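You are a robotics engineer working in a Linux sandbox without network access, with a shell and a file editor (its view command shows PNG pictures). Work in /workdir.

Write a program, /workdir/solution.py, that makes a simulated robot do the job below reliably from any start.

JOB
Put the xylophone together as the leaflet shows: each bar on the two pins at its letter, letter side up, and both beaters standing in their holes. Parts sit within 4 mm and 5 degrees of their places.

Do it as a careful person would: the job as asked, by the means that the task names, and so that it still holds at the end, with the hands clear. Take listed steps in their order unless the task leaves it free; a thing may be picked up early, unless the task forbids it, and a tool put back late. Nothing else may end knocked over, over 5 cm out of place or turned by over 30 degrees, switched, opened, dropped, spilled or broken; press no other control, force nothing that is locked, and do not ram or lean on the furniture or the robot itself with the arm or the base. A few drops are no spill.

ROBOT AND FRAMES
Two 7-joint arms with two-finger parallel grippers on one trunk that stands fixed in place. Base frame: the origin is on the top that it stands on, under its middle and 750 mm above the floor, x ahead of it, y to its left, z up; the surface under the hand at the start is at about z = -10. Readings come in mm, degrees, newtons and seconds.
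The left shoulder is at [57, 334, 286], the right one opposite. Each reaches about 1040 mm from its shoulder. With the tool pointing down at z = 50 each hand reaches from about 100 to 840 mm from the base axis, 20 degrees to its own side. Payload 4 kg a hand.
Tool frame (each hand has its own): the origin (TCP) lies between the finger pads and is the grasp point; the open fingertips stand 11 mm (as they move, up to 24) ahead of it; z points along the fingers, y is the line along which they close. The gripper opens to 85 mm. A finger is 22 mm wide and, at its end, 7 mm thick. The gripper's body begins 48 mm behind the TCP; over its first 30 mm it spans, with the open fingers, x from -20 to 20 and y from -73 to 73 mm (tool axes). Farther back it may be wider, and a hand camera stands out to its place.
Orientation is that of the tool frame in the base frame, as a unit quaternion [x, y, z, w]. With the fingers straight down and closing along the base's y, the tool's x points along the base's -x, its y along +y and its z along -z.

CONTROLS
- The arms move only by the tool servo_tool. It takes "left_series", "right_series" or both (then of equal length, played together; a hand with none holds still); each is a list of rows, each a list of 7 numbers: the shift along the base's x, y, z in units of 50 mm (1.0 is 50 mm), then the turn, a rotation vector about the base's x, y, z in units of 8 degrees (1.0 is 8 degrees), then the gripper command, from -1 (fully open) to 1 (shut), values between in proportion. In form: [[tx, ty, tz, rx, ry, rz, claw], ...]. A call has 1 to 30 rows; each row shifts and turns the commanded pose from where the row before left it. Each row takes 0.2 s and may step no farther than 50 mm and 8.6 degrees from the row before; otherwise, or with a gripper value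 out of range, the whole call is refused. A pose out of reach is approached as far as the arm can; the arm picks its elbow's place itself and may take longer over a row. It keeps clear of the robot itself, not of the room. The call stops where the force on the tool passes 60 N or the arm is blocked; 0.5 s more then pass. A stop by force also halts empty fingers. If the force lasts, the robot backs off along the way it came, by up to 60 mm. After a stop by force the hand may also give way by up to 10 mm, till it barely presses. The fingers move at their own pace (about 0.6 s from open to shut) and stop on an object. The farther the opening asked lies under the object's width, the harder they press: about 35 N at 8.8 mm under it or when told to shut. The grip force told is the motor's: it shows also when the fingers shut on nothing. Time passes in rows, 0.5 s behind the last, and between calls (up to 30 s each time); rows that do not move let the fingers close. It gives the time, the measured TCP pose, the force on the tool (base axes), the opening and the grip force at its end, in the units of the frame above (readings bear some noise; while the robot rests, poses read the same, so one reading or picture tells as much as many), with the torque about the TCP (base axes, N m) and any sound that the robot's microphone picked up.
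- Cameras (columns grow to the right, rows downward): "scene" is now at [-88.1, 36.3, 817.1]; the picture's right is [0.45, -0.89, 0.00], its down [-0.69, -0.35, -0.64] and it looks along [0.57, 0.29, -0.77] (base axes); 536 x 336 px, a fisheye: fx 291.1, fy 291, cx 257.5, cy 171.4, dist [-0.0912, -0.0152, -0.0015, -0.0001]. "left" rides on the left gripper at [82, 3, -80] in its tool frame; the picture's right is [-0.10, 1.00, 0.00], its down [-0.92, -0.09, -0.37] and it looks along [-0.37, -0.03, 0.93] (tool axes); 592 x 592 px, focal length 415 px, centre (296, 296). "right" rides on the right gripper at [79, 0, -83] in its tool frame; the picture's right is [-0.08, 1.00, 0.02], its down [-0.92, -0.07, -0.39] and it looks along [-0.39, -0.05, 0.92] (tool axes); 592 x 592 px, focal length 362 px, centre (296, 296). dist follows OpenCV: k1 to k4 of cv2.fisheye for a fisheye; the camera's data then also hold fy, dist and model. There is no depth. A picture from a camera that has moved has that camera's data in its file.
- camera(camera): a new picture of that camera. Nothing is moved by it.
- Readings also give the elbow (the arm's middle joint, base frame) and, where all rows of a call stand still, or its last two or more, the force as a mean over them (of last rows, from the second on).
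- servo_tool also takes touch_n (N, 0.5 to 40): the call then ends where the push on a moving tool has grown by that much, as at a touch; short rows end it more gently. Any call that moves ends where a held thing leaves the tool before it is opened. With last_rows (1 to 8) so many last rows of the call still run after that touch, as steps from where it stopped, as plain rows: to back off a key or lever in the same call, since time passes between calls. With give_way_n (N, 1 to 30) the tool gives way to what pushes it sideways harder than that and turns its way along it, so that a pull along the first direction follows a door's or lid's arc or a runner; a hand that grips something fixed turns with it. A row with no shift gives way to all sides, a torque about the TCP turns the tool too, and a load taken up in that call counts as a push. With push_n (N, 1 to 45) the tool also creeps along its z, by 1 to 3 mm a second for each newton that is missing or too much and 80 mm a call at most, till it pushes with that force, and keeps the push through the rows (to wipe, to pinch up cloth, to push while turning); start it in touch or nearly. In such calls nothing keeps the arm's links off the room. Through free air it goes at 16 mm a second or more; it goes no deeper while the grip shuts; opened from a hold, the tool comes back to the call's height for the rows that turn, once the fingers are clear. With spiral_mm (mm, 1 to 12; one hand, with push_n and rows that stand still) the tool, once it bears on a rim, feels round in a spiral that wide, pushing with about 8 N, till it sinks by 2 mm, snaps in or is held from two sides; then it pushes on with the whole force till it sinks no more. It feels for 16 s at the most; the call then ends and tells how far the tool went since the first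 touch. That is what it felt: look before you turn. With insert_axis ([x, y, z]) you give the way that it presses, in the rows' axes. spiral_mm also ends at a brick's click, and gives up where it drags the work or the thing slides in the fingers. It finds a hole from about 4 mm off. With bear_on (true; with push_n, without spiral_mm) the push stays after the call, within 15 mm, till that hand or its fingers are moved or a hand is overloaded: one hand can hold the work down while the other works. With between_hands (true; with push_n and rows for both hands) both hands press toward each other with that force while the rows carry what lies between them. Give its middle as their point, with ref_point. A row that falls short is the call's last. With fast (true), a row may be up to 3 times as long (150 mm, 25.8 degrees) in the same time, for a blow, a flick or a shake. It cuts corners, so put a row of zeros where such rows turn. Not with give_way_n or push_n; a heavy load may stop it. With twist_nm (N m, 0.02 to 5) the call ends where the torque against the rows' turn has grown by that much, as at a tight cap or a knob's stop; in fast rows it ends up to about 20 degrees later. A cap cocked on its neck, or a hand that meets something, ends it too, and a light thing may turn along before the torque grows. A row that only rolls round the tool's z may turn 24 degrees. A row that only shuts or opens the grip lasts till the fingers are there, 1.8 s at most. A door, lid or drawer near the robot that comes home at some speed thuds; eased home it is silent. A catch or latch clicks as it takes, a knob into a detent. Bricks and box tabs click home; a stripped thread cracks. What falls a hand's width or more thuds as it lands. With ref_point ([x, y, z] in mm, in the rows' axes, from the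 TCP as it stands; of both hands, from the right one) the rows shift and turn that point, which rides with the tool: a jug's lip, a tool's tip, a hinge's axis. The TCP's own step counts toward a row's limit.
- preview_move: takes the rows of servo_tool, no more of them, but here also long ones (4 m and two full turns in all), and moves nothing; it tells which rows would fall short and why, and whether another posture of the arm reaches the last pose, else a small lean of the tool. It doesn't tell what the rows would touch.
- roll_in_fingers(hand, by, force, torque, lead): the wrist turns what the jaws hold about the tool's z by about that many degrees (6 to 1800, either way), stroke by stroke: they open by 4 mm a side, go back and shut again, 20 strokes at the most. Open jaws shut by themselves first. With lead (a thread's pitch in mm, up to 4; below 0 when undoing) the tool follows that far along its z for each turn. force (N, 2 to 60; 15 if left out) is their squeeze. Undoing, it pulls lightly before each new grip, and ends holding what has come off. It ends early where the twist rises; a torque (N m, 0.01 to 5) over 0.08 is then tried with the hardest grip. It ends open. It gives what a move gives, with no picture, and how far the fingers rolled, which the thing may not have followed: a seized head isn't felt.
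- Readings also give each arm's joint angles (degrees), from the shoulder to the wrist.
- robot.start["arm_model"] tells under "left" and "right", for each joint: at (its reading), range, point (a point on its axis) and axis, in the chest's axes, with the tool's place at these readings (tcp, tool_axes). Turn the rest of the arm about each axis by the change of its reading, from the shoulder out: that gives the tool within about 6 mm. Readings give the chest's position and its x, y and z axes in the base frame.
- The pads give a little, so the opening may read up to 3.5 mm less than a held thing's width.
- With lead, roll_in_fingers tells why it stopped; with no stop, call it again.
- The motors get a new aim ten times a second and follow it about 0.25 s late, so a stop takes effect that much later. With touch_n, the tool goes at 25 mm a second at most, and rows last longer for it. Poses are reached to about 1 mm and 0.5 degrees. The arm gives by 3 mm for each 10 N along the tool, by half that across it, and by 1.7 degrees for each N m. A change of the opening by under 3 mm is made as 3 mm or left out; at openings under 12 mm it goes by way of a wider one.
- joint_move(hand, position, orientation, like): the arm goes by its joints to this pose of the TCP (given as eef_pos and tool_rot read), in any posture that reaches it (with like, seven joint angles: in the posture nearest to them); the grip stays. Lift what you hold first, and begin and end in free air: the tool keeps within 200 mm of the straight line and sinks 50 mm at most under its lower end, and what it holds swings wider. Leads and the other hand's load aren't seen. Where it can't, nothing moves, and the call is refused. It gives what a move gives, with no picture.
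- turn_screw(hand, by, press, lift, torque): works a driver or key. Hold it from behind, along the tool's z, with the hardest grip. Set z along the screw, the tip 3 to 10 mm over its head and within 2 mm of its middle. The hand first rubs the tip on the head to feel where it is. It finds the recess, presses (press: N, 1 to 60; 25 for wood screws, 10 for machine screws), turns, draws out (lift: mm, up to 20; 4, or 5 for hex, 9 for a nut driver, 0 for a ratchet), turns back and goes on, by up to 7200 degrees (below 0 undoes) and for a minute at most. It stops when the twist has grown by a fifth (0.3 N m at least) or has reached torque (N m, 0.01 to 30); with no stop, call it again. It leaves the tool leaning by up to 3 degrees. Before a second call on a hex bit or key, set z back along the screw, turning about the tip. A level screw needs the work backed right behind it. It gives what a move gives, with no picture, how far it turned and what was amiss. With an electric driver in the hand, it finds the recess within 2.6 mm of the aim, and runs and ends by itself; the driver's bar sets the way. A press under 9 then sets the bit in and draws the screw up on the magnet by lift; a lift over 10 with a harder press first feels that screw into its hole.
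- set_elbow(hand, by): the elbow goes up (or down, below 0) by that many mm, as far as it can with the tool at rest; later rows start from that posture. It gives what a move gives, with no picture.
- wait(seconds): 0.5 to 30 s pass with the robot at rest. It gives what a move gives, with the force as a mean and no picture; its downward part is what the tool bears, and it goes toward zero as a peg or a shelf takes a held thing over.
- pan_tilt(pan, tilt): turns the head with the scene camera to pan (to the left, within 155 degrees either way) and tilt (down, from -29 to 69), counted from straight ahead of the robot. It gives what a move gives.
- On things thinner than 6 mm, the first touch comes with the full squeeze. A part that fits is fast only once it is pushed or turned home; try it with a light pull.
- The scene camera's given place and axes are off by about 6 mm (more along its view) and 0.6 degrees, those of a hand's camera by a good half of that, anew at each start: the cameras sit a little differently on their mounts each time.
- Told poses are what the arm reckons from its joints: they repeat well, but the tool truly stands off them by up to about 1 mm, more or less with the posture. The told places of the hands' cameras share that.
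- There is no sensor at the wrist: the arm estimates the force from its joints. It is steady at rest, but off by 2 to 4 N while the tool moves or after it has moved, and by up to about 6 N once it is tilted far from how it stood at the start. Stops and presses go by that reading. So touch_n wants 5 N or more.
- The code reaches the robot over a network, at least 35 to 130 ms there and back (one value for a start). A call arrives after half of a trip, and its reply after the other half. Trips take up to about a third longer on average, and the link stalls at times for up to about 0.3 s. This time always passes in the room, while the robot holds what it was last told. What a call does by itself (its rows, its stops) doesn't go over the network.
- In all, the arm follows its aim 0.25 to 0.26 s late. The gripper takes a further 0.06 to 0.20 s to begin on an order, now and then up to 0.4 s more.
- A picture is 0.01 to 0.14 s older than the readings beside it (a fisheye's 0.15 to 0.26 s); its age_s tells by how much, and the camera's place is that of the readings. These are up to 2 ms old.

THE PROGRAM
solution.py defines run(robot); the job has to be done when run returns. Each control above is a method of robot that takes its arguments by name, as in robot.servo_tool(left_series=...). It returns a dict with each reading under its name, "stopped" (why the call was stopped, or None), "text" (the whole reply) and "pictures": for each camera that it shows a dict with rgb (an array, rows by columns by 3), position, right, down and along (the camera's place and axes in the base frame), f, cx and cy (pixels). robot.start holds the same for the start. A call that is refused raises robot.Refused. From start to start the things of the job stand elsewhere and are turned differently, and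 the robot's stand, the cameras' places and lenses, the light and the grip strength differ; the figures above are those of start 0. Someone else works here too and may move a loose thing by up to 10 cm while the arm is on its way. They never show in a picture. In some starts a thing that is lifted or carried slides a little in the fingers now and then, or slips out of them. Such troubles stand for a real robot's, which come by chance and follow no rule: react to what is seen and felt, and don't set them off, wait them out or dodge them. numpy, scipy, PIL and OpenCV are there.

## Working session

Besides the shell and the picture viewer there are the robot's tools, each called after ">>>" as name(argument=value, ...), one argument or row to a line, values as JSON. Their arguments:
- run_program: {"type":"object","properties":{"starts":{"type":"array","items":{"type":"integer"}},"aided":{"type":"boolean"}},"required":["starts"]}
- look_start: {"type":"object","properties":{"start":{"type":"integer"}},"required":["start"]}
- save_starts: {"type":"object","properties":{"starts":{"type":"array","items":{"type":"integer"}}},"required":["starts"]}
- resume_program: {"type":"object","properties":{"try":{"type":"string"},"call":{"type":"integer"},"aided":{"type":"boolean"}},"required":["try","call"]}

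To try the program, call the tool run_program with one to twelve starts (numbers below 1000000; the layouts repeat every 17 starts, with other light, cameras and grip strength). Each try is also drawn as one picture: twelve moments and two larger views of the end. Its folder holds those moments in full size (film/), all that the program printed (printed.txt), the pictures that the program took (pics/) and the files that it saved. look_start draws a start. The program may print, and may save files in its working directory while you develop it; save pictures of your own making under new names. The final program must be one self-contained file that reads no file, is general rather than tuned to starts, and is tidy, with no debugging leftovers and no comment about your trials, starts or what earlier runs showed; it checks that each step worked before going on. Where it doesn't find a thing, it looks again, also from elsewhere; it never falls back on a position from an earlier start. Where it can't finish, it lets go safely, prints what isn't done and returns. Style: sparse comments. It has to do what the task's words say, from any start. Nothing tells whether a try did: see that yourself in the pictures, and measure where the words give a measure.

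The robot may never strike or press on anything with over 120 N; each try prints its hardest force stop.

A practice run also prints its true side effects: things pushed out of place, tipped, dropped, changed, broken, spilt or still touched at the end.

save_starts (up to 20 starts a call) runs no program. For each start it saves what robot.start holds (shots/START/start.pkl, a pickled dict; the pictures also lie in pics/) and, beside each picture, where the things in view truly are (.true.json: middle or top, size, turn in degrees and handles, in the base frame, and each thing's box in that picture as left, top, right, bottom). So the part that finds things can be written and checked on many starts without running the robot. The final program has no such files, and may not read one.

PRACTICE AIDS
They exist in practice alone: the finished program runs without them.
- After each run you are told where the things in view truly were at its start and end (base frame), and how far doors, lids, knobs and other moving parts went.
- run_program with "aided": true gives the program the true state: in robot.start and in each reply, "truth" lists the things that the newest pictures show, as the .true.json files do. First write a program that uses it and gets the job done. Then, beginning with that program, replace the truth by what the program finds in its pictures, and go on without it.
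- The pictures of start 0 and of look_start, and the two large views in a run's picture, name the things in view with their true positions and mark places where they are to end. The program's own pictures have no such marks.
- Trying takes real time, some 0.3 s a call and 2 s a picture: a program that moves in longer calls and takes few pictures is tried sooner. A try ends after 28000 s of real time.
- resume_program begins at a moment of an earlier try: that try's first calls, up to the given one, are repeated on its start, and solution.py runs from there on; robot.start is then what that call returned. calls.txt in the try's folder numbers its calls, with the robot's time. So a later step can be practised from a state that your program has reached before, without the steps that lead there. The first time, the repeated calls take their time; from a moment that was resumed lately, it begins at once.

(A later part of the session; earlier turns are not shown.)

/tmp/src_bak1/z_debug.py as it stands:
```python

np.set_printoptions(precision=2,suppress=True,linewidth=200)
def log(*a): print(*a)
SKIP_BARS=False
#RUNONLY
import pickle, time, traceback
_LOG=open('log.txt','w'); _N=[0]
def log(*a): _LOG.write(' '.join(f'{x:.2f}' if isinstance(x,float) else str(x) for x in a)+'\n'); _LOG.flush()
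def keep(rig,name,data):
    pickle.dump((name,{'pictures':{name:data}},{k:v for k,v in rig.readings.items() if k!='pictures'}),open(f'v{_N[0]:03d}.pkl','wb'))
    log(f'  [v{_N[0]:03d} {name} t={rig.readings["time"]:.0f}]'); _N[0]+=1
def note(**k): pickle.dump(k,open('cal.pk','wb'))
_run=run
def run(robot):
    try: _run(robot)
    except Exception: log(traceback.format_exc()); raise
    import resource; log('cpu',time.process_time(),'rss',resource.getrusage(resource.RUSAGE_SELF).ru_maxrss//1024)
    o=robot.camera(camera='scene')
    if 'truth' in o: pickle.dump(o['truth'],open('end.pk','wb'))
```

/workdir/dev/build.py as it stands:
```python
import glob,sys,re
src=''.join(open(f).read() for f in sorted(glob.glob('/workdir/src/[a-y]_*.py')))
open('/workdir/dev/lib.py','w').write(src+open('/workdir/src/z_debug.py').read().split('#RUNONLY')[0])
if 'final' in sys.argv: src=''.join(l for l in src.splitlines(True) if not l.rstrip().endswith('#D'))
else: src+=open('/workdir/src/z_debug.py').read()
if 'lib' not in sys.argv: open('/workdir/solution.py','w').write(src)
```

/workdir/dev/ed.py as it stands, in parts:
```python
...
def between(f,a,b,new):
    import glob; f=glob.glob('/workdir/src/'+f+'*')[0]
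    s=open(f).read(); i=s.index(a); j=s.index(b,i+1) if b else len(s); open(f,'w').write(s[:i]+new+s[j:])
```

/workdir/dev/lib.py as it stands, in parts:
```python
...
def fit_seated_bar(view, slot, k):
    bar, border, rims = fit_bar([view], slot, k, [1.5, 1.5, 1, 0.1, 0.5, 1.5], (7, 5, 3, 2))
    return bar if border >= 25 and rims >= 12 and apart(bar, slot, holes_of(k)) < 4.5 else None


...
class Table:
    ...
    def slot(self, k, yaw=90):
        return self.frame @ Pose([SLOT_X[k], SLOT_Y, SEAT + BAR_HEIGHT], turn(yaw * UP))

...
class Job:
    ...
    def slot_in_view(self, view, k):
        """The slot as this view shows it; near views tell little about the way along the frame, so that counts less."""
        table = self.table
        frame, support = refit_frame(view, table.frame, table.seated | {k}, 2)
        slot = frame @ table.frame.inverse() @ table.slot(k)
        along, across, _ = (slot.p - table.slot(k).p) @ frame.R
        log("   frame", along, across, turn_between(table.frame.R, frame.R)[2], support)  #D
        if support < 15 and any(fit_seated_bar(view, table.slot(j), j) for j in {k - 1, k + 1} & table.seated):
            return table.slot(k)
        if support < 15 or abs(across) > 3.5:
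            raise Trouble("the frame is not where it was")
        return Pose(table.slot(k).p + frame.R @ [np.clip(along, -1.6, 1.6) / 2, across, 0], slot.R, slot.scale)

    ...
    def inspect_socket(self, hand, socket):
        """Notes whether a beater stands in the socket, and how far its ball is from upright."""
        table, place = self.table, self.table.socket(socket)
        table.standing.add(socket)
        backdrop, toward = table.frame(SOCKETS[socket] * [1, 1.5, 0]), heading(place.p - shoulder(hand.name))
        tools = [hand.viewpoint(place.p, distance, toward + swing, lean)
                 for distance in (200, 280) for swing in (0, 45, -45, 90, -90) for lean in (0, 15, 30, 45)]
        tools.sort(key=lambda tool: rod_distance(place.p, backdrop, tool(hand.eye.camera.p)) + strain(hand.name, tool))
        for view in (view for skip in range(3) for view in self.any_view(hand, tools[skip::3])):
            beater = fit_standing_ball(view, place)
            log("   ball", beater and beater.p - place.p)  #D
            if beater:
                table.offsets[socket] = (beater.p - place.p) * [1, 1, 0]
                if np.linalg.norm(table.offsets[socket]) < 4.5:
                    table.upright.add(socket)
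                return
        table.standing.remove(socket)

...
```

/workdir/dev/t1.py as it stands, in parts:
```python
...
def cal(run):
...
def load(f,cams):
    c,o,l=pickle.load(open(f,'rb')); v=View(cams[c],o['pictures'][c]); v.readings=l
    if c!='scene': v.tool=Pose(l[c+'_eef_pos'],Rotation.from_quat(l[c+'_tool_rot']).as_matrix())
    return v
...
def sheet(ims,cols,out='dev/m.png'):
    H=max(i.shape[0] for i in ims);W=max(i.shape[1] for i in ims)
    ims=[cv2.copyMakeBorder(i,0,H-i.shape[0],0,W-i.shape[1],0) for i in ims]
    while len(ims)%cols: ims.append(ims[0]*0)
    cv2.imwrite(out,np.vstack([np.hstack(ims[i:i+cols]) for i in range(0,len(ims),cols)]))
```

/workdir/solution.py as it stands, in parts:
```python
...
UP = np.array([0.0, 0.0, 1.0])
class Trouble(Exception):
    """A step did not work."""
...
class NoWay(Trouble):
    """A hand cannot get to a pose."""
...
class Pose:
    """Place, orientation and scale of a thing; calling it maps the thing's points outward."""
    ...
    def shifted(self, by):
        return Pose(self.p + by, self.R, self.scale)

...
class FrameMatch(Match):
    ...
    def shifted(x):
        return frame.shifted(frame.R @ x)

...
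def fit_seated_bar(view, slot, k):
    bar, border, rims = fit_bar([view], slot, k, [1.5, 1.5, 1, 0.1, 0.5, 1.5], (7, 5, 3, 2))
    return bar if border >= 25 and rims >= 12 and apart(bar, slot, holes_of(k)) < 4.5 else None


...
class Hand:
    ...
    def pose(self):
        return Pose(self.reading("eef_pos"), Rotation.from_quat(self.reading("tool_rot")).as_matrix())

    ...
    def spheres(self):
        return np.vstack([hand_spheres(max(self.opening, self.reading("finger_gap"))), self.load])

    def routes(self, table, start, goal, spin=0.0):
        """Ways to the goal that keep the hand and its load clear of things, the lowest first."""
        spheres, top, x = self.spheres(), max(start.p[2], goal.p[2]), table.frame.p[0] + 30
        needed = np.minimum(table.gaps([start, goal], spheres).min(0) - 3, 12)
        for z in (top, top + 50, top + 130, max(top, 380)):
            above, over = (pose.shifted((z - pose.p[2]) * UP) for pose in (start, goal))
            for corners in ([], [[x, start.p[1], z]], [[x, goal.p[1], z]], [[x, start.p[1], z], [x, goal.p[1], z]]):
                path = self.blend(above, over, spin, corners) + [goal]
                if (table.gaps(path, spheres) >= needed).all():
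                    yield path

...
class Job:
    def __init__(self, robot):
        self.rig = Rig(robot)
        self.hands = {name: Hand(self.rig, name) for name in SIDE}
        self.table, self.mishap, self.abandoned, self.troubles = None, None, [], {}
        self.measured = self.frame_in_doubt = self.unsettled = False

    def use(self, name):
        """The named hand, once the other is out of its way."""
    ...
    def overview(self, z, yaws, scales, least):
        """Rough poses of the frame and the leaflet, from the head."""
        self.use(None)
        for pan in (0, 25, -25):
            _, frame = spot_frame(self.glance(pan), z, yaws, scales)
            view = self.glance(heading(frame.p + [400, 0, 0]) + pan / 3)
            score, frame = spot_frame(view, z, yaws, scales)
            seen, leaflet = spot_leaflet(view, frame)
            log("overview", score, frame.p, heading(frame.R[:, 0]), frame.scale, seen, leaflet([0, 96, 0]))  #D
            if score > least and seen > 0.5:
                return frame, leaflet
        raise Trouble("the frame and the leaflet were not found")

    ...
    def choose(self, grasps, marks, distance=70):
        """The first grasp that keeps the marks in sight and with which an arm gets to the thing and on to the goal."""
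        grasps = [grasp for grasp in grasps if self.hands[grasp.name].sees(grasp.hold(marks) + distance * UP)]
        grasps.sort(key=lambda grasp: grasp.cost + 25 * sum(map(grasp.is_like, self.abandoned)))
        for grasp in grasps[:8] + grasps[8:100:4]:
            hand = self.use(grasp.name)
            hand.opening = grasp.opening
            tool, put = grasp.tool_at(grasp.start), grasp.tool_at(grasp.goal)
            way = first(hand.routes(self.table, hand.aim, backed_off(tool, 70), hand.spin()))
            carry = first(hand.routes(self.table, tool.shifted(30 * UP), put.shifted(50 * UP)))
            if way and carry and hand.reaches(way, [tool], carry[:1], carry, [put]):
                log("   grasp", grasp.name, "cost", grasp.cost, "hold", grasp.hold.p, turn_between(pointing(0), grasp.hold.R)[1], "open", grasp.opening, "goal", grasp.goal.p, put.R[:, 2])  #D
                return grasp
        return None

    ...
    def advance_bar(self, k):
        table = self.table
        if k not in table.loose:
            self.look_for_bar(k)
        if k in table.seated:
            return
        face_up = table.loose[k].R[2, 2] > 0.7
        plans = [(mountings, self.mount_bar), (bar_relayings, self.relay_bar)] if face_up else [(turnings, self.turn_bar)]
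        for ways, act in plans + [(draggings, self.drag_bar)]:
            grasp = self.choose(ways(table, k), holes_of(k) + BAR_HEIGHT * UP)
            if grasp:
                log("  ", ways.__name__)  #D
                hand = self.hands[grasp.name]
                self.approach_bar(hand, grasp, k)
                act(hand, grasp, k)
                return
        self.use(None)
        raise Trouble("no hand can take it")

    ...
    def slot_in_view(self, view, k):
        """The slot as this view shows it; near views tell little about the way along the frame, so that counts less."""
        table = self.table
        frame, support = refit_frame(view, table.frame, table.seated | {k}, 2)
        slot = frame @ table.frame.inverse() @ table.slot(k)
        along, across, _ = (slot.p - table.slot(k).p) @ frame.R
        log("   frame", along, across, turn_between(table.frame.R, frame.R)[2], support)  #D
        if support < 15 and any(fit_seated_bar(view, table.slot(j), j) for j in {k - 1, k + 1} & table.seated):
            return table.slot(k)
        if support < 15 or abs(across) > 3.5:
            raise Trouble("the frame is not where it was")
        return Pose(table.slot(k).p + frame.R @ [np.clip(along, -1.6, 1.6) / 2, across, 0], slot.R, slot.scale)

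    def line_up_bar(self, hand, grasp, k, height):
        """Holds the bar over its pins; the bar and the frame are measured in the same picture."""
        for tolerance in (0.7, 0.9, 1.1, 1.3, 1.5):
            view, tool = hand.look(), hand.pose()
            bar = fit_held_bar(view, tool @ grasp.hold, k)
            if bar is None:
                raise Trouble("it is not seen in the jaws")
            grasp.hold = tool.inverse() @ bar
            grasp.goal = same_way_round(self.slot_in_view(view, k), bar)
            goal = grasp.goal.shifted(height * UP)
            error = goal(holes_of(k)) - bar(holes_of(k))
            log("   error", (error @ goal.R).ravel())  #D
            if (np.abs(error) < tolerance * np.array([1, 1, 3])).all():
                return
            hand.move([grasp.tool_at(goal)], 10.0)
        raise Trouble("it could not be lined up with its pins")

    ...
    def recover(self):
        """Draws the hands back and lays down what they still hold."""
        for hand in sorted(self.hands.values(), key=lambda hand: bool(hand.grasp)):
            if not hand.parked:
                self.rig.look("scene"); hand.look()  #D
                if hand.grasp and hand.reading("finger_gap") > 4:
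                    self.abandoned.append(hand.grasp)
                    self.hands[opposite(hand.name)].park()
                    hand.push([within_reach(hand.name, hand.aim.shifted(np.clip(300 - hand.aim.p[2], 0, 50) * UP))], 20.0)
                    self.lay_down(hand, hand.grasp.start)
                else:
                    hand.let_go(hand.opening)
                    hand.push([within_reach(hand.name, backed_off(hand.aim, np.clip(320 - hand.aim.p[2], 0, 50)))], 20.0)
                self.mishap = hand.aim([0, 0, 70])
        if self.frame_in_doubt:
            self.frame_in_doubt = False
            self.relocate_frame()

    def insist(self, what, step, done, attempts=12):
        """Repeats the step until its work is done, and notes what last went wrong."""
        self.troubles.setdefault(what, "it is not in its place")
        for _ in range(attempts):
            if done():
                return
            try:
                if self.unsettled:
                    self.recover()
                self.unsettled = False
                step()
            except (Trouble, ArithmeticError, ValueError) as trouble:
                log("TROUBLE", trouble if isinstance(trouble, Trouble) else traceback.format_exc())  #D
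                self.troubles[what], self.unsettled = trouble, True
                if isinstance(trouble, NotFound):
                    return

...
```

```bash
cd /workdir; python3 dev/ev.py | cut -c1-150
```

```text
027_start59 t=1035]  frame moved 0.5 bars<=2.0 beaters [(1.6, 0), (0.6, 0)] nudges | 6 6 6> 6 12> 12 6> 1 | 1 | 1 1
    BAR F v035 TROUBLE it does not sit on its pins
    BAR F v043 STRAY (([228.92, 6.63, 46.69]), ([173.2 , 0.25, 0.03]))
    BAR A v054 TROUBLE it does not sit on its pins
    BAR A v062 STRAY (([237.76, 72.75, 46.47]), ([-7.59, -0.19, 0.45]))
    BAR c v072 TROUBLE it does not sit on its pins
    BAR c v080 STRAY (([246.35, 140.55, 47.11]), ([-7.03, -0.2 , 1.28]))
    BAR f v094 !! 525.40 stopped in row 6 (left hand): the held thing left the tool; the commanded pose is now the 
    BAR f v094 TROUBLE stopped in row 6 (left hand): the held thing left the tool; the commanded pose is now the me
    BAR f v102 STRAY (([469.16, 383.52, 4.29]), ([105.64, 0.26, 0.06]))
    BAR g v111 TROUBLE the frame is not where it was
    BAR g v120 STRAY (([ 264.25, -241.42, 5.7 ]), ([ 1.43, -0.4 , -1.22]))
    BAR g v124 TROUBLE the frame is not where it was
    BAR g v133 STRAY (([ 264.53, -240.76, 5.76]), ([ 1.72, -0.41, -0.19]))
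    BAR g v135 !! 764.80 stopped in row 1 (right hand): the held thing left the tool; the commanded pose is now the
    BAR g v135 TROUBLE stopped in row 1 (right hand): the held thing left the tool; the commanded pose is now the m
027_start60 t=591]  frame moved 0.8 bars<=1.9 beaters [(1.0, 0), (0.7, 0)] nudges | 13 14 0> 1 | 11 11 0> 1 | 1 1
027_start61 t=835]  frame moved 1.0 bars<=2.8 beaters [(0.5, 0), (1.7, 0)] nudges | 13 13 0> 5 0> 1 | 12 12 0> 4 | 6 0> 8 0> 3 5 0> 8 0> 11 0> 10 0> 1
    BAR D v021 bar_relayings
```

```bash
cd /workdir && grep -B3 "does not sit" runs/027_start59/log.txt | cut -c1-120;  grep -B7 "frame is not" runs/027_start59/log.txt | cut -c1-120; grep "   frame " runs/027_start59/log.txt | awk '{printf "%s ",$NF}'; echo; grep -B2 "   ball" runs/027_start61/log.txt | grep -v "fit\|--" | tr '\n' ' ' | sed 's/  */ /g'; python3 - <<'EOF'
import sys; sys.path.insert(0,'dev')
from t1 import *
ims=[]
for r,ns in (('027_start59',(35,111)),):
    F,cams,L=cal('runs/'+r); print({n:(c.wood,c.green) for n,c in cams.items()})
    vs=[load(f'runs/{r}/v{n:03d}.pkl',cams) for n in ns]
    ims+=[v.rgb[...,::-1].astype(np.uint8) for v in vs]
sheet(ims,2)
EOF
```

```text
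  [v035 left t=221]
   bar fit [ 0.   -0.08  0.5  -0.    0.14  0.4 ] [83  8]
   seated None
TROUBLE it does not sit on its pins
--
  [v054 right t=317]
   bar fit [-0.16  0.21  0.39  0.    0.2  -0.17] [95 11]
   seated None
TROUBLE it does not sit on its pins
--
  [v072 left t=432]
   bar fit [ 0.    0.05  0.35 -0.    0.14  0.19] [89 11]
   seated None
TROUBLE it does not sit on its pins
   frame 0.36 -0.17 0.01 18
   error [  0.27   0.25 -13.59   0.27   0.13 -13.68]
  [v111 left t=608]
   bar fit [ 0.56  0.17  0.75  0.   -0.39  0.  ] [94 61]
   bar fit [ 0.57  0.18  0.76  0.   -0.39  0.01] [94 61]
   frame 0.50 -0.03 -0.02 13
   bar fit [1.05 0.09 0.52 0.   0.12 0.38] [36 11]
TROUBLE the frame is not where it was
--
   bar fit [ 1.53 -0.44  0.78  0.    0.06  0.27] [44 15]
   error [  0.32   0.25 -14.3    0.32   0.07 -14.27]
  [v124 right t=688]
   bar fit [ 0.37  0.06  1.06  0.   -0.18 -0.05] [77 64]
   bar fit [ 0.33  0.07  1.01  0.   -0.15 -0.05] [77 64]
   frame 0.85 0.07 0.02 8
   bar fit [ 1.65 -0.29  0.85  0.    0.11  0.52] [44 11]
TROUBLE the frame is not where it was
86 79 171 157 168 145 164 147 170 149 81 66 68 133 128 140 128 115 101 101 90 80 78 43 41 18 13 10 8 35 33 
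 [v089 left t=533] ball [ 6.41 10.81 0.04] [v090 left t=534] ball [ 6.46 10.86 0.04] [v091 left t=550] ball [-4.88 1.61 0.04] [v092 left t=567] ball [ 0.61 -0.51 0.04] [v099 right t=629] ball [ 7.03 -9.56 0.02] [v100 right t=631] ball [ 7.04 -9.52 0.02] [v101 right t=649] ball [-4.27 1.23 0.01] [v104 left t=668] ball [-4.92 -2.47 0.04] [v105 left t=698] ball [ 7.72 -0.94 0.04] [v106 left t=715] ball [-1.7 2.27 0.04] [v107 right t=730] ball [-4.48 1.15 0.01] [v108 right t=748] ball [7.1 4.57 0.02] [v109 right t=765] ball [11.01 0.38 0.02] [v110 right t=781] ball [ 0.12 -10.38 0.02] [v111 right t=801] ball [8.96 3.64 0.02] [v112 right t=816] ball [ 2.73 -10.45 0.02] [v113 right t=835] ball [-0.27 0.83 0.01] {'scene': (None, None), 'left': (np.float32(0.48894963), np.float32(-0.007348977)), 'right': (np.float32(0.509838), np.float32(-0.10705908))}
```

View /workdir/dev/m.png

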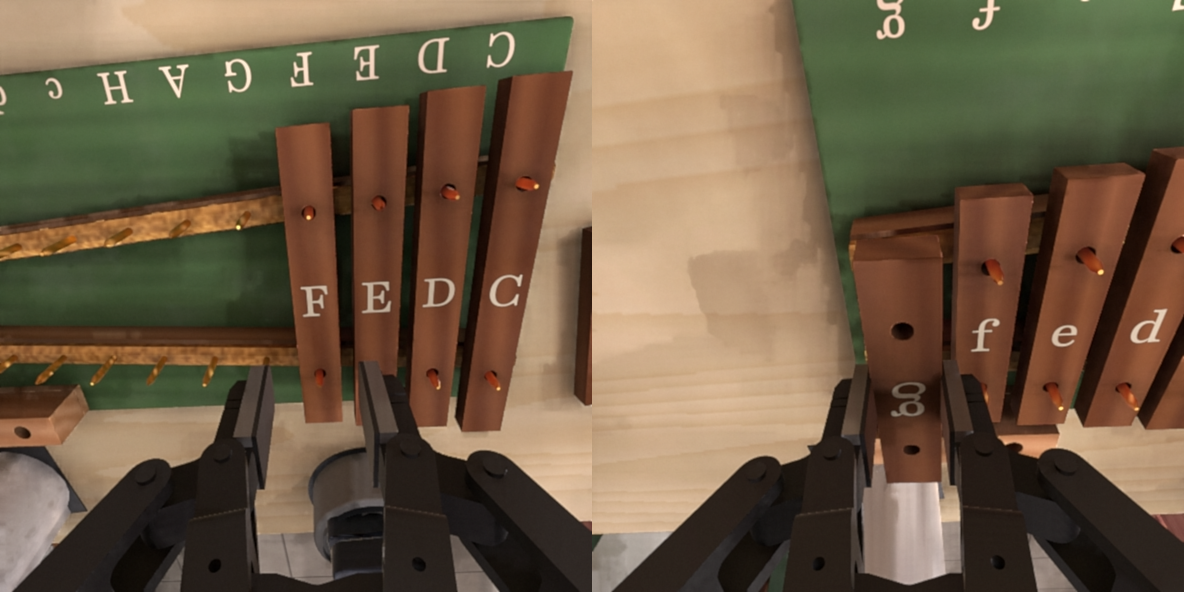

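```bash
cd /workdir && cat > /tmp/e.py <<'EOF'
import sys; sys.path.insert(0,'dev'); from ed import *
sub('d_','return bar if border >= 25 and rims >= 12 and apart','return bar if border + rims >= 40 and apart')
sub('i_','for j in {k - 1, k + 1} & table.seated):\n            return table.slot(k)','for j in table.seated if abs(j - k) <= 2):\n            return table.slot(k)')
sub('i_','table.offsets[socket]) < 4.5','table.offsets[socket]) < 3.8')
EOF
python3 /tmp/e.py && python3 dev/build.py && python3 dev/mg.py 025 026 027; rm -rf runs/00* runs/01[0-4]*
```

```text
frame score>.55    n=   9 [0.98 0.98 1.   1.   1.  ] 026_58v001 027_60v001
leaflet>.5         n=   9 [0.57 0.65 0.85 0.9  0.91] 025_54v001 027_61v001
cal support>70     n=   9 [197.  199.4 223.  244.  244. ] 025_54v015 027_61v015
scale              n=   9 [ 92.68  93.58  96.47 103.41 104.96] 027_60v015 025_54v015
spacing<1.7        n= 357 [-1.  -0.2  0.1  0.6  1. ] 027_59v015 027_60v015
lying ball>22      n= 107 [22.  29.3 37.  40.  40. ] 025_56v015 027_61v094
lying shaft>58     n= 107 [59.  66.3 76.  80.  80. ] 026_58v015 027_60v079
rest>.5            n=  55 [0.34 0.47 0.73 0.9  0.99] 025_55v015 025_54v084
gap -4..2          n= 135 [-0.55 -0.38 -0.12  0.22  0.22] 026_58v104 027_61v069
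pick border>30     n= 117 [ 51.  105.8 133.  140.  140. ] 026_57v047 027_61v079
pick rims>14       n= 117 [ 2.  59.8 64.  64.  64. ] 026_57v047 027_61v079
slot sup>15        n= 251 [  8.   19.5  91.  139.5 171. ] 025_55v088 027_59v023
across<3.5         n= 251 [-2.29 -0.65  0.13  0.69  1.39] 025_55v087 025_54v074
along              n= 251 [-0.77 -0.34  0.18  0.7   1.07] 026_57v058 026_56v024
held border>30     n= 251 [ 73.   82.5 103.  122.  128. ] 026_58v023 025_56v040
held rims>14       n= 251 [44. 57. 62. 64. 64.] 025_56v040 027_61v034
face>.8            n= 105 [0.99 0.99 1.   1.   1.  ] 025_55v067 027_61v082
seat border>25     n= 105 [ 45.   89.8 124.  138.  140. ] 027_59v107 026_56v025
seat rims>12       n= 105 [13. 26. 49. 56. 59.] 027_59v107 026_56v049
seat off<4.5       n= 105 [0.36 0.62 1.49 2.65 3.27] 025_54v045 026_58v079
recheck<2          n=  18 [0.15 0.23 0.37 0.88 0.9 ] 027_59v154 025_55v096
recheck sup>16     n=  18 [33.   33.85 37.   39.15 40.  ] 026_56v103 025_54v081
socket sup         n=  18 [ 8.  26.7 40.  40.  40. ] 026_58v106 027_61v098
beater z -3.5..6   n=  18 [0.64 1.14 1.64 1.99 2.19] 025_55v103 026_58v097
ball sup>22        n=  89 [34. 36. 39. 40. 40.] 027_59v155 027_61v113
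```

>>> run_program(
  starts=[62,63,64],
  aided=true,
)

```text
start 62: the program ran to its end; ended at 566 s after 552 calls; force stops 0; side effects: none; picture: runs/028_start62/film.png
truly, at the start (base frame, mm): xylophone frame middle [337.0, -127.0, 22.0], turned -94.0 degrees; low c note bar middle [279.0, 249.0, -3.0], turned -94.0 degrees; low d note bar middle [122.0, 157.0, -3.0], turned 108.0 degrees; low e note bar middle [475.0, 198.0, -3.0], turned 161.0 degrees; low f note bar middle [423.0, 340.0, -3.0], turned 123.0 degrees; low g note bar middle [426.0, 203.0, -3.0], turned 163.0 degrees; low a note bar middle [233.0, -436.0, -3.0], turned -96.0 degrees; low h note bar middle [216.0, 321.0, -3.0], turned 84.0 degrees; high c note bar middle [308.0, -627.0, -3.0], turned -86.0 degrees; high d note bar middle [224.0, -537.0, -3.0], turned -106.0 degrees; high e note bar middle [305.0, 168.0, -3.0], turned -88.0 degrees; high f note bar middle [302.0, -490.0, -3.0], turned 78.0 degrees; high g note bar middle [211.0, -361.0, -3.0], turned 81.0 degrees; beater middle [446.0, -475.0, 5.0], turned -74.0 degrees; beater middle [475.0, -507.0, 3.0], turned 177.0 degrees; leaflet middle [629.0, -63.0, 127.0], turned -89.0 degrees
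truly, at the end (base frame, mm): xylophone frame middle [337.0, -127.0, 22.0], turned -94.0 degrees; low c note bar middle [359.0, 47.0, 36.0], turned -94.0 degrees; low d note bar middle [356.0, 14.0, 36.0], turned 85.0 degrees; low e note bar middle [354.0, -15.0, 36.0], turned 86.0 degrees; low f note bar middle [351.0, -48.0, 36.0], turned 86.0 degrees; low g note bar middle [349.0, -79.0, 36.0], turned 85.0 degrees; low a note bar middle [347.0, -110.0, 36.0], turned -94.0 degrees; low h note bar middle [344.0, -143.0, 36.0], turned 86.0 degrees; high c note bar middle [341.0, -173.0, 36.0], turned -94.0 degrees; high d note bar middle [339.0, -206.0, 36.0], turned -94.0 degrees; high e note bar middle [336.0, -238.0, 36.0], turned -94.0 degrees; high f note bar middle [335.0, -269.0, 36.0], turned 85.0 degrees; high g note bar middle [332.0, -300.0, 36.0], turned 87.0 degrees; beater middle [419.0, -310.0, 92.0], turned -68.0 degrees; beater middle [423.0, -255.0, 92.0], turned -85.0 degrees

start 63: the program ran to its end; ended at 698 s after 512 calls; force stops 0; side effects: none; picture: runs/028_start63/film.png
truly, at the start (base frame, mm): xylophone frame middle [303.0, -116.0, 23.0], turned -95.0 degrees; low c note bar middle [439.0, 424.0, -3.0], turned 97.0 degrees; low d note bar middle [244.0, -369.0, -3.0], turned 85.0 degrees; low e note bar middle [257.0, 271.0, -3.0], turned -83.0 degrees; low f note bar middle [260.0, -465.0, -3.0], turned -95.0 degrees; low a note bar middle [432.0, 328.0, -3.0], turned -114.0 degrees; low h note bar middle [420.0, 203.0, -3.0], turned -26.0 degrees; high c note bar middle [253.0, 226.0, -3.0], turned -87.0 degrees; high d note bar middle [513.0, 158.0, -3.0], turned -4.0 degrees; high f note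 bar middle [288.0, 155.0, -3.0], turned 87.0 degrees; high g note bar middle [263.0, -525.0, -3.0], turned 68.0 degrees; beater middle [386.0, -499.0, 6.0], turned 155.0 degrees; beater middle [429.0, -508.0, 9.0], turned -6.0 degrees; leaflet middle [599.0, -213.0, 132.0], turned -94.0 degrees
truly, at the end (base frame, mm): xylophone frame middle [303.0, -116.0, 23.0], turned -95.0 degrees; low c note bar middle [326.0, 59.0, 37.0], turned 86.0 degrees; low d note bar middle [324.0, 26.0, 37.0], turned 85.0 degrees; low e note bar middle [321.0, -5.0, 37.0], turned -95.0 degrees; low f note bar middle [319.0, -37.0, 37.0], turned -96.0 degrees; low g note bar middle [316.0, -69.0, 37.0], turned -95.0 degrees; low a note bar middle [313.0, -101.0, 37.0], turned -96.0 degrees; low h note bar middle [311.0, -133.0, 37.0], turned -95.0 degrees; high c note bar middle [309.0, -164.0, 37.0], turned -95.0 degrees; high d note bar middle [306.0, -198.0, 37.0], turned 85.0 degrees; high e note bar middle [302.0, -229.0, 37.0], turned -95.0 degrees; high f note bar middle [300.0, -262.0, 37.0], turned 85.0 degrees; high g note bar middle [298.0, -294.0, 37.0], turned 86.0 degrees; beater middle [390.0, -246.0, 94.0], turned 91.0 degrees; beater middle [387.0, -303.0, 94.0], turned 111.0 degrees

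start 64: the program ran to its end; ended at 920 s after 607 calls; force stops 0; side effects: none; picture: runs/028_start64/film.png
truly, at the start (base frame, mm): xylophone frame middle [276.0, -140.0, 28.0], turned 84.0 degrees; low c note bar middle [512.0, 344.0, -2.0], turned -111.0 degrees; low d note bar middle [192.0, -566.0, -2.0], turned 87.0 degrees; low e note bar middle [228.0, -393.0, -2.0], turned 86.0 degrees; low f note bar middle [132.0, -443.0, -2.0], turned 84.0 degrees; low g note bar middle [122.0, -495.0, -2.0], turned -97.0 degrees; low a note bar middle [367.0, 297.0, -2.0], turned -80.0 degrees; low h note bar middle [273.0, 137.0, -2.0], turned -100.0 degrees; high c note bar middle [332.0, 183.0, -2.0], turned 83.0 degrees; high d note bar middle [159.0, -656.0, -2.0], turned 82.0 degrees; high e note bar middle [586.0, 112.0, -2.0], turned -147.0 degrees; high f note bar middle [461.0, 185.0, -2.0], turned 16.0 degrees; high g note bar middle [293.0, 234.0, -2.0], turned 85.0 degrees; beater middle [426.0, -504.0, 0.0], turned -155.0 degrees; beater middle [475.0, -501.0, 11.0], turned 9.0 degrees; leaflet middle [602.0, -187.0, 122.0], turned -94.0 degrees
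truly, at the end (base frame, mm): xylophone frame middle [276.0, -140.0, 28.0], turned 84.0 degrees; low c note bar middle [246.0, -338.0, 43.0], turned -96.0 degrees; low d note bar middle [250.0, -302.0, 43.0], turned 85.0 degrees; low e note bar middle [254.0, -266.0, 43.0], turned 83.0 degrees; low f note bar middle [259.0, -231.0, 43.0], turned 84.0 degrees; low g note bar middle [262.0, -195.0, 43.0], turned -96.0 degrees; low a note bar middle [265.0, -158.0, 43.0], turned -96.0 degrees; low h note bar middle [268.0, -121.0, 43.0], turned -96.0 degrees; high c note bar middle [272.0, -85.0, 43.0], turned 85.0 degrees; high d note bar middle [277.0, -49.0, 43.0], turned 85.0 degrees; high e note bar middle [280.0, -13.0, 43.0], turned -96.0 degrees; high f note bar middle [284.0, 24.0, 43.0], turned 83.0 degrees; high g note bar middle [287.0, 59.0, 43.0], turned 85.0 degrees; beater middle [182.0, 10.0, 107.0], turned -15.0 degrees; beater middle [188.0, 73.0, 107.0], turned -178.0 degrees
```

```bash
cd /workdir; ls runs | tail -3; python3 dev/ev.py | cut -c1-150
```

```text
028_start62
028_start63
028_start64
028_start62 t=561]  frame moved 0.5 bars<=2.3 beaters [(0.6, 0), (0.2, 0)] nudges | 1 | 3 | 0 3 | | | 0 2
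    BAR C v015 TROUBLE the right hand has no clear way
    BAR C v017 TROUBLE the right hand has no clear way
   x4 BAR C v021 TROUBLE the right hand has no clear way
   x8 BAR C v029 TROUBLE the right hand has no clear way
028_start63 t=692]  frame moved 1.0 bars<=2.1 beaters [(0.6, 0), (2.0, 0)] nudges | 15 15 0> 2 | 12 12 0> 1 | 1 1
    BAR D v021 TROUBLE it is not between the jaws
    BAR D v029 STRAY (([ 310.71, -355.89, -2.86]), ([175.12, 0.15, 1.19]))
    BAR e v069 short [ 179.1 -414.2 414.5] [ 177.25 -410.98 71.71] [ -10.5 1. 0.4 98.4 13. 117.5 -155.7]
    BAR e v069 TROUBLE the right hand fell short of its goal
028_start64 t=915]  frame moved 1.0 bars<=2.1 beaters [(1.3, 0), (0.5, 0)] nudges | - 12 12 0> 14 0> 12 0> - 2 | 10 10 0> 1 | 2 1
    BAR E v028 draggings
    BAR E v031 TROUBLE it is not between the jaws
    BAR E v039 STRAY (([ 214.7 , -397.56, -1.48]), ([176.92, 0.18, -1.26]))
    BAR E v039 draggings
    BAR f v083 !! 584.70 stopped in row 1 (left hand): the held thing left the tool; the commanded pose is now the 
    BAR f v083 TROUBLE stopped in row 1 (left hand): the held thing left the tool; the commanded pose is now the me
    BAR f v091 STRAY (([459.18, 185.62, -2.94]), ([105.89, 0.19, -1.43]))
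```

```bash
cd /workdir && grep -A14 -m1 "BAR C" runs/028_start62/log.txt | cut -c1-190; grep -B3 -A14 "v087" runs/025_start55/log.txt | grep -v "bar fit" | cut -c1-150; cat runs/02[2-8]*/log.txt | grep "   frame " | awk '$NF<32{print $NF,$3,$4}' | sort -n | tr '\n' ';'; grep -A1 -m12 "TROUBLE" runs/028_start62/log.txt | tail -2; sed -n '60,75p' runs/028_start62/calls.txt | cut -c1-100
```

```text
BAR C
   elbow [-109.3  -16.  -130.   127.6  -25.6   35.    33.2] [-124.   -12.7 -148.2  128.1  -16.    32.3   23.4]
   unwind right [-124.   -12.7 -148.2  128.1  -16.    32.3   23.4]
   grasp right cost 2.01 hold [ 0.   -0.   13.46] 0.00 open 35.28 goal [358.27  45.66  41.23] [-0. -0. -1.]
   mountings
   preview 19 short: row 18 (row 18: joint 6 at its end (1 is at the shoulder); short by 31.0 mm and 4.0 degrees; another 
   preview 22 short: row 21 (row 21: joint 6 at its end (1 is at the shoulder); short by 24.0 mm and 4.0 degrees; another 
   preview 20 short: row 19 (row 19: joint 6 at its end (1 is at the shoulder); short by 35.0 mm and 4.0 degrees; another 
   preview 24 short: row 22, 23 (row 22: joint 6 at its end (1 is at the shoulder); short by 11.0 mm and 1.0 degrees; anot
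   preview 19 short: row 16, 17, 18 (row 16: joint 6 at its end (1 is at the shoulder); short by 12.0 mm and 2.0 degrees; 
   preview 22 short: row 19, 20, 21 (row 19: joint 6 at its end (1 is at the shoulder); short by 18.0 mm and 3.0 degrees; 
TROUBLE the right hand has no clear way
  [v016 scene t=104]
  [v017 right t=104]
   grasp right cost 2.01 hold [ 0.   -0.   13.46] 0.00 open 35.28 goal [358.27  45.66  41.23] [-0. -0. -1.]
   frame 0.50 -0.75 -0.03 11
   error [ -0.67  -0.97 -15.02  -0.67  -1.05 -15.44]
  [v087 right t=490]
   frame 0.65 -2.29 -0.13 10
   error [-1.12 -0.67  0.09 -1.12 -0.19  0.01]
  [v088 right t=491]
   frame 0.75 0.05 0.01 8
   error [-0.11 -1.19 -0.32 -0.1  -0.73 -0.53]
  [v089 right t=492]
8 0.05 0.01;8 0.07 0.02;9 -0.01 -0.00;10 -2.29 -0.13;10 0.39 0.03;11 -0.75 -0.03;12 -0.04 0.03;12 -1.00 -0.05;13 -0.01 0.02;13 -0.03 -0.02;13 0.02 0.01;14 -0.04 0.01;14 -0.51 0.01;14 0.14 0.04;14 0.33 0.06;14 0.63 0.04;16 -0.49 -0.11;18 -0.17 0.01;20 -0.19 -0.15;20 -0.37 -0.10;21 -0.18 -0.19;21 -0.22 -0.14;21 0.18 0.04;21 0.33 0.03;22 -0.06 0.00;22 0.46 0.06;22 0.50 0.05;23 -0.16 -0.00;23 -0.66 0.00;23 0.58 0.05;25 -0.62 0.09;26 -0.57 -0.18;26 -0.71 -0.00;27 0.00 -0.14;27 0.12 -0.05;29 -1.03 -0.01;30 -0.05 -0.11;30 -1.20 -0.06;31 0.20 -0.06;TROUBLE the right hand has no clear way
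BAR D
60 75.6 s camera
61 75.7 s preview_move
62 77.9 s servo_tool
63 80.1 s servo_tool
64 80.2 s camera
65 81.4 s set_elbow
66 81.5 s preview_move
67 83.7 s servo_tool
68 86.1 s servo_tool
69 86.2 s camera
70 92.7 s set_elbow
71 92.8 s preview_move
72 94.4 s servo_tool
73 97.0 s servo_tool
74 103.8 s joint_move
75 103.9 s preview_move
```

```bash
cd /workdir && cat > /tmp/e.py <<'EOF'
import sys; sys.path.insert(0,'dev'); from ed import *
sub('g_','''        spheres, top, x = self.spheres(), max(start.p[2], goal.p[2]), table.frame.p[0] + 30
''','''        spheres, low, x = self.spheres(), min(max(start.p[2], goal.p[2]), 280), table.frame.p[0] + 30
''')
sub('g_','''        for z in (top, top + 50, top + 130, max(top, 380)):
            above, over = (pose.shifted((z - pose.p[2]) * UP) for pose in (start, goal))
''','''        for z in sorted((low, low + 50, low + 130, 380)):
            above, over = (pose.shifted(max(z - pose.p[2], 0) * UP) for pose in (start, goal))
''')
between('i_','        if support < 15 and any','    def line_up_bar','''        trust = min(support / 60, 1)
        seen = support >= 15 or any(fit_seated_bar(view, table.slot(j), j) for j in table.seated if abs(j - k) <= 2)
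        if not seen or trust * abs(across) > 3.5:
            raise Trouble("the frame is not where it was")
        return Pose(table.slot(k).p + trust * frame.R @ [np.clip(along, -1.6, 1.6) / 2, across, 0], slot.R, slot.scale)

''')
sub('i_','''        self.use(None)
        raise Trouble("no hand can take it")''','''        raise NoWay("no hand can take it")''')
sub('i_','raise Trouble("no hand can take it")','raise NoWay("no hand can take it")')
sub('i_','''        self.table, self.mishap, self.abandoned, self.troubles = None, None, [], {}
        self.measured = self.frame_in_doubt = self.unsettled = False
''','''        self.table = self.mishap = self.setback = None
        self.measured = self.frame_in_doubt = False
        self.tried, self.troubles = [], {}
''')
sub('i_','''grasp.cost + 25 * sum(map(grasp.is_like, self.abandoned)))''','''grasp.cost + 25 * max(sum(map(grasp.is_like, self.tried)), 1))''')
sub('i_','''                return grasp
''','''                self.tried.append(grasp)
                return grasp
''')
sub('i_','self.abandoned.append','self.tried.append')
sub('i_','''        if self.frame_in_doubt:
''','''        if isinstance(self.setback, NoWay):
            self.use(None)
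        if self.frame_in_doubt:
''')
sub('i_','''                if self.unsettled:
                    self.recover()
                self.unsettled = False
''','''                if self.setback:
                    self.recover()
                self.setback = None
''')
sub('i_','self.troubles[what], self.unsettled = trouble, True','self.troubles[what] = self.setback = trouble')
EOF
python3 /tmp/e.py && python3 dev/build.py && grep -n "unsettled\|abandoned" solution.py
```

```text
(no output)
```

>>> run_program(
  starts=[62,65,66],
  aided=true,
)

```text
start 62: the program ran to its end; ended at 598 s after 467 calls; force stops 0; side effects: none; picture: runs/029_start62/film.png
truly, at the start (base frame, mm): xylophone frame middle [337.0, -127.0, 22.0], turned -94.0 degrees; low c note bar middle [279.0, 249.0, -3.0], turned -94.0 degrees; low d note bar middle [122.0, 157.0, -3.0], turned 108.0 degrees; low e note bar middle [475.0, 198.0, -3.0], turned 161.0 degrees; low f note bar middle [423.0, 340.0, -3.0], turned 123.0 degrees; low g note bar middle [426.0, 203.0, -3.0], turned 163.0 degrees; low a note bar middle [233.0, -436.0, -3.0], turned -96.0 degrees; low h note bar middle [216.0, 321.0, -3.0], turned 84.0 degrees; high c note bar middle [308.0, -627.0, -3.0], turned -86.0 degrees; high d note bar middle [224.0, -537.0, -3.0], turned -106.0 degrees; high e note bar middle [305.0, 168.0, -3.0], turned -88.0 degrees; high f note bar middle [302.0, -490.0, -3.0], turned 78.0 degrees; high g note bar middle [211.0, -361.0, -3.0], turned 81.0 degrees; beater middle [446.0, -475.0, 5.0], turned -74.0 degrees; beater middle [475.0, -507.0, 3.0], turned 177.0 degrees; leaflet middle [629.0, -63.0, 127.0], turned -89.0 degrees
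truly, at the end (base frame, mm): xylophone frame middle [337.0, -127.0, 22.0], turned -94.0 degrees; low c note bar middle [358.0, 47.0, 36.0], turned -94.0 degrees; low d note bar middle [356.0, 14.0, 36.0], turned 86.0 degrees; low e note bar middle [354.0, -17.0, 36.0], turned 86.0 degrees; low f note bar middle [351.0, -47.0, 36.0], turned 85.0 degrees; low g note bar middle [350.0, -80.0, 36.0], turned 87.0 degrees; low a note bar middle [347.0, -111.0, 36.0], turned -94.0 degrees; low h note bar middle [343.0, -143.0, 36.0], turned 87.0 degrees; high c note bar middle [341.0, -174.0, 36.0], turned -92.0 degrees; high d note bar middle [339.0, -205.0, 36.0], turned -94.0 degrees; high e note bar middle [337.0, -239.0, 36.0], turned -94.0 degrees; high f note bar middle [335.0, -268.0, 36.0], turned 86.0 degrees; high g note bar middle [331.0, -301.0, 36.0], turned 86.0 degrees; beater middle [419.0, -310.0, 92.0], turned -73.0 degrees; beater middle [423.0, -255.0, 92.0], turned -87.0 degrees

start 65: the program ran to its end; ended at 693 s after 504 calls; force stops 0; side effects: none; picture: runs/029_start65/film.png
truly, at the start (base frame, mm): xylophone frame middle [252.0, -21.0, 28.0], turned 90.0 degrees; low c note bar middle [239.0, -395.0, 0.0], turned -92.0 degrees; low d note bar middle [311.0, 399.0, 0.0], turned -95.0 degrees; low e note bar middle [342.0, 462.0, 0.0], turned 91.0 degrees; low f note bar middle [249.0, -441.0, 0.0], turned 86.0 degrees; low g note bar middle [240.0, -343.0, 0.0], turned 87.0 degrees; low a note bar middle [289.0, 350.0, 0.0], turned 88.0 degrees; low h note bar middle [288.0, 293.0, 0.0], turned 85.0 degrees; high c note bar middle [298.0, 242.0, 0.0], turned -94.0 degrees; high d note bar middle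 [229.0, -289.0, 0.0], turned -100.0 degrees; high e note bar middle [461.0, 286.0, 0.0], turned -9.0 degrees; high f note bar middle [544.0, 256.0, 0.0], turned 11.0 degrees; high g note bar middle [235.0, -522.0, 0.0], turned -58.0 degrees; beater middle [429.0, -386.0, 13.0], turned -9.0 degrees; beater middle [473.0, -398.0, 13.0], turned -9.0 degrees; leaflet middle [555.0, -51.0, 116.0], turned -105.0 degrees
truly, at the end (base frame, mm): xylophone frame middle [252.0, -21.0, 28.0], turned 90.0 degrees; low c note bar middle [242.0, -212.0, 43.0], turned -90.0 degrees; low d note bar middle [242.0, -177.0, 43.0], turned -90.0 degrees; low e note bar middle [243.0, -143.0, 43.0], turned 89.0 degrees; low f note bar middle [242.0, -107.0, 43.0], turned 90.0 degrees; low g note bar middle [243.0, -74.0, 43.0], turned 90.0 degrees; low a note bar middle [243.0, -37.0, 43.0], turned 89.0 degrees; low h note bar middle [244.0, -4.0, 43.0], turned 90.0 degrees; high c note bar middle [244.0, 31.0, 43.0], turned -90.0 degrees; high d note bar middle [243.0, 65.0, 43.0], turned -91.0 degrees; high e note bar middle [244.0, 101.0, 43.0], turned -90.0 degrees; high f note bar middle [244.0, 134.0, 43.0], turned -90.0 degrees; high g note bar middle [245.0, 170.0, 43.0], turned -90.0 degrees; beater middle [148.0, 174.0, 105.0], turned -22.0 degrees; beater middle [147.0, 111.0, 105.0], turned 174.0 degrees

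start 66: the program ran to its end; ended at 602 s after 452 calls; force stops 0; side effects: none; picture: runs/029_start66/film.png
truly, at the start (base frame, mm): xylophone frame middle [221.0, 41.0, 34.0], turned -85.0 degrees; low c note bar middle [280.0, 505.0, 6.0], turned -69.0 degrees; low d note bar middle [242.0, 416.0, 6.0], turned -101.0 degrees; low e note bar middle [236.0, -217.0, 6.0], turned 92.0 degrees; low f note bar middle [485.0, 392.0, 6.0], turned 174.0 degrees; low g note bar middle [182.0, -505.0, 6.0], turned 103.0 degrees; low a note bar middle [391.0, 319.0, 6.0], turned -171.0 degrees; low h note bar middle [226.0, -277.0, 6.0], turned 91.0 degrees; high c note bar middle [259.0, 313.0, 6.0], turned -91.0 degrees; high d note bar middle [196.0, -429.0, 6.0], turned 97.0 degrees; high e note bar middle [242.0, 366.0, 6.0], turned -95.0 degrees; high g note bar middle [268.0, -357.0, 6.0], turned 72.0 degrees; beater middle [380.0, -314.0, 18.0], turned 2.0 degrees; beater middle [425.0, -317.0, 18.0], turned 2.0 degrees; beater rest middle [403.0, -315.0, 10.0], turned -88.0 degrees; leaflet middle [607.0, -86.0, 142.0], turned -88.0 degrees
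truly, at the end (base frame, mm): xylophone frame middle [221.0, 41.0, 34.0], turned -85.0 degrees; low c note bar middle [215.0, 231.0, 49.0], turned -85.0 degrees; low d note bar middle [219.0, 195.0, 49.0], turned -85.0 degrees; low e note bar middle [222.0, 163.0, 49.0], turned 94.0 degrees; low f note bar middle [224.0, 128.0, 49.0], turned 94.0 degrees; low g note bar middle [226.0, 94.0, 49.0], turned 94.0 degrees; low a note bar middle [229.0, 59.0, 49.0], turned -84.0 degrees; low h note bar middle [231.0, 25.0, 49.0], turned 96.0 degrees; high c note bar middle [236.0, -9.0, 49.0], turned -86.0 degrees; high d note bar middle [238.0, -45.0, 49.0], turned 94.0 degrees; high e note bar middle [240.0, -77.0, 49.0], turned -86.0 degrees; high f note bar middle [242.0, -113.0, 49.0], turned -86.0 degrees; high g note bar middle [245.0, -146.0, 49.0], turned 94.0 degrees; beater middle [341.0, -143.0, 110.0], turned 117.0 degrees; beater middle [336.0, -81.0, 110.0], turned -78.0 degrees
```

```bash
cd /workdir; python3 dev/ev.py | cut -c1-150; grep -c preview runs/029*/log.txt
```

```text
029_start62 t=594]  frame moved 0.6 bars<=1.9 beaters [(0.6, 0), (0.1, 0)] nudges | 0 | 9 9 0> 6 0> 1 | 1 1
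    BAR H v047 TROUBLE it is not between the jaws
    BAR H v055 STRAY (([263.56, 285.25, -4.81]), ([173.89, 0.12, 1.13]))
029_start65 t=684]  frame moved 0.4 bars<=1.3 beaters [(0.9, 0), (1.9, 1)] nudges | 1 | 4 4 0> 2 | 2 1
    BAR C v016 TROUBLE it is not between the jaws
    BAR C v024 STRAY (([ 308.7 , -380.24, 0.56]), ([177.58, 0.03, 1.18]))
    BAR C v024 draggings
029_start66 t=595]  frame moved 0.7 bars<=2.5 beaters [(1.7, 0), (1.6, 0)] nudges | 1 | - 11 12 14> 1 | 2 1
runs/029_start62/log.txt:0
runs/029_start65/log.txt:0
runs/029_start66/log.txt:0
```

```bash
cd /workdir && ls && wc -l src/*.py && cat dev/build.py && python3 dev/build.py final && wc -l solution.py && grep -n "log(\|dbg\|#D\|traceback\|keep(\|note" solution.py
```

```text
__pycache__
dev
pics
runs
shots
solution.py
src
start0
   138 src/a_head.py
   132 src/b_view.py
   167 src/c_frame.py
   212 src/d_bars.py
   151 src/e_beaters.py
   152 src/f_room.py
   180 src/g_hand.py
   236 src/h_plan.py
   601 src/i_job.py
    44 src/z_debug.py
  2013 total
import glob,sys,re
src=''.join(open(f).read() for f in sorted(glob.glob('/workdir/src/[a-y]_*.py')))
open('/workdir/dev/lib.py','w').write(src+open('/workdir/src/z_debug.py').read().split('#RUNONLY')[0])
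if 'final' in sys.argv: src=''.join(l for l in src.splitlines(True) if not l.rstrip().endswith('#D'))
else: src+=open('/workdir/src/z_debug.py').read()
if 'lib' not in sys.argv: open('/workdir/solution.py','w').write(src)
1925 solution.py
173:        self.redness, self.yellowness = np.log(r / g), np.log(g / b)
175:        self.tones = np.dstack([np.log(r + g + b) / 2, 2 * self.redness, 2 * self.yellowness])
503:    """The bars that lie level with their upper face at z, by note; the spacing of the holes tells it."""
1418:        """Finds the frame exactly, calibrates the hands' cameras on it and notes what lies around."""
1878:        """Repeats the step until its work is done, and notes what last went wrong."""
```

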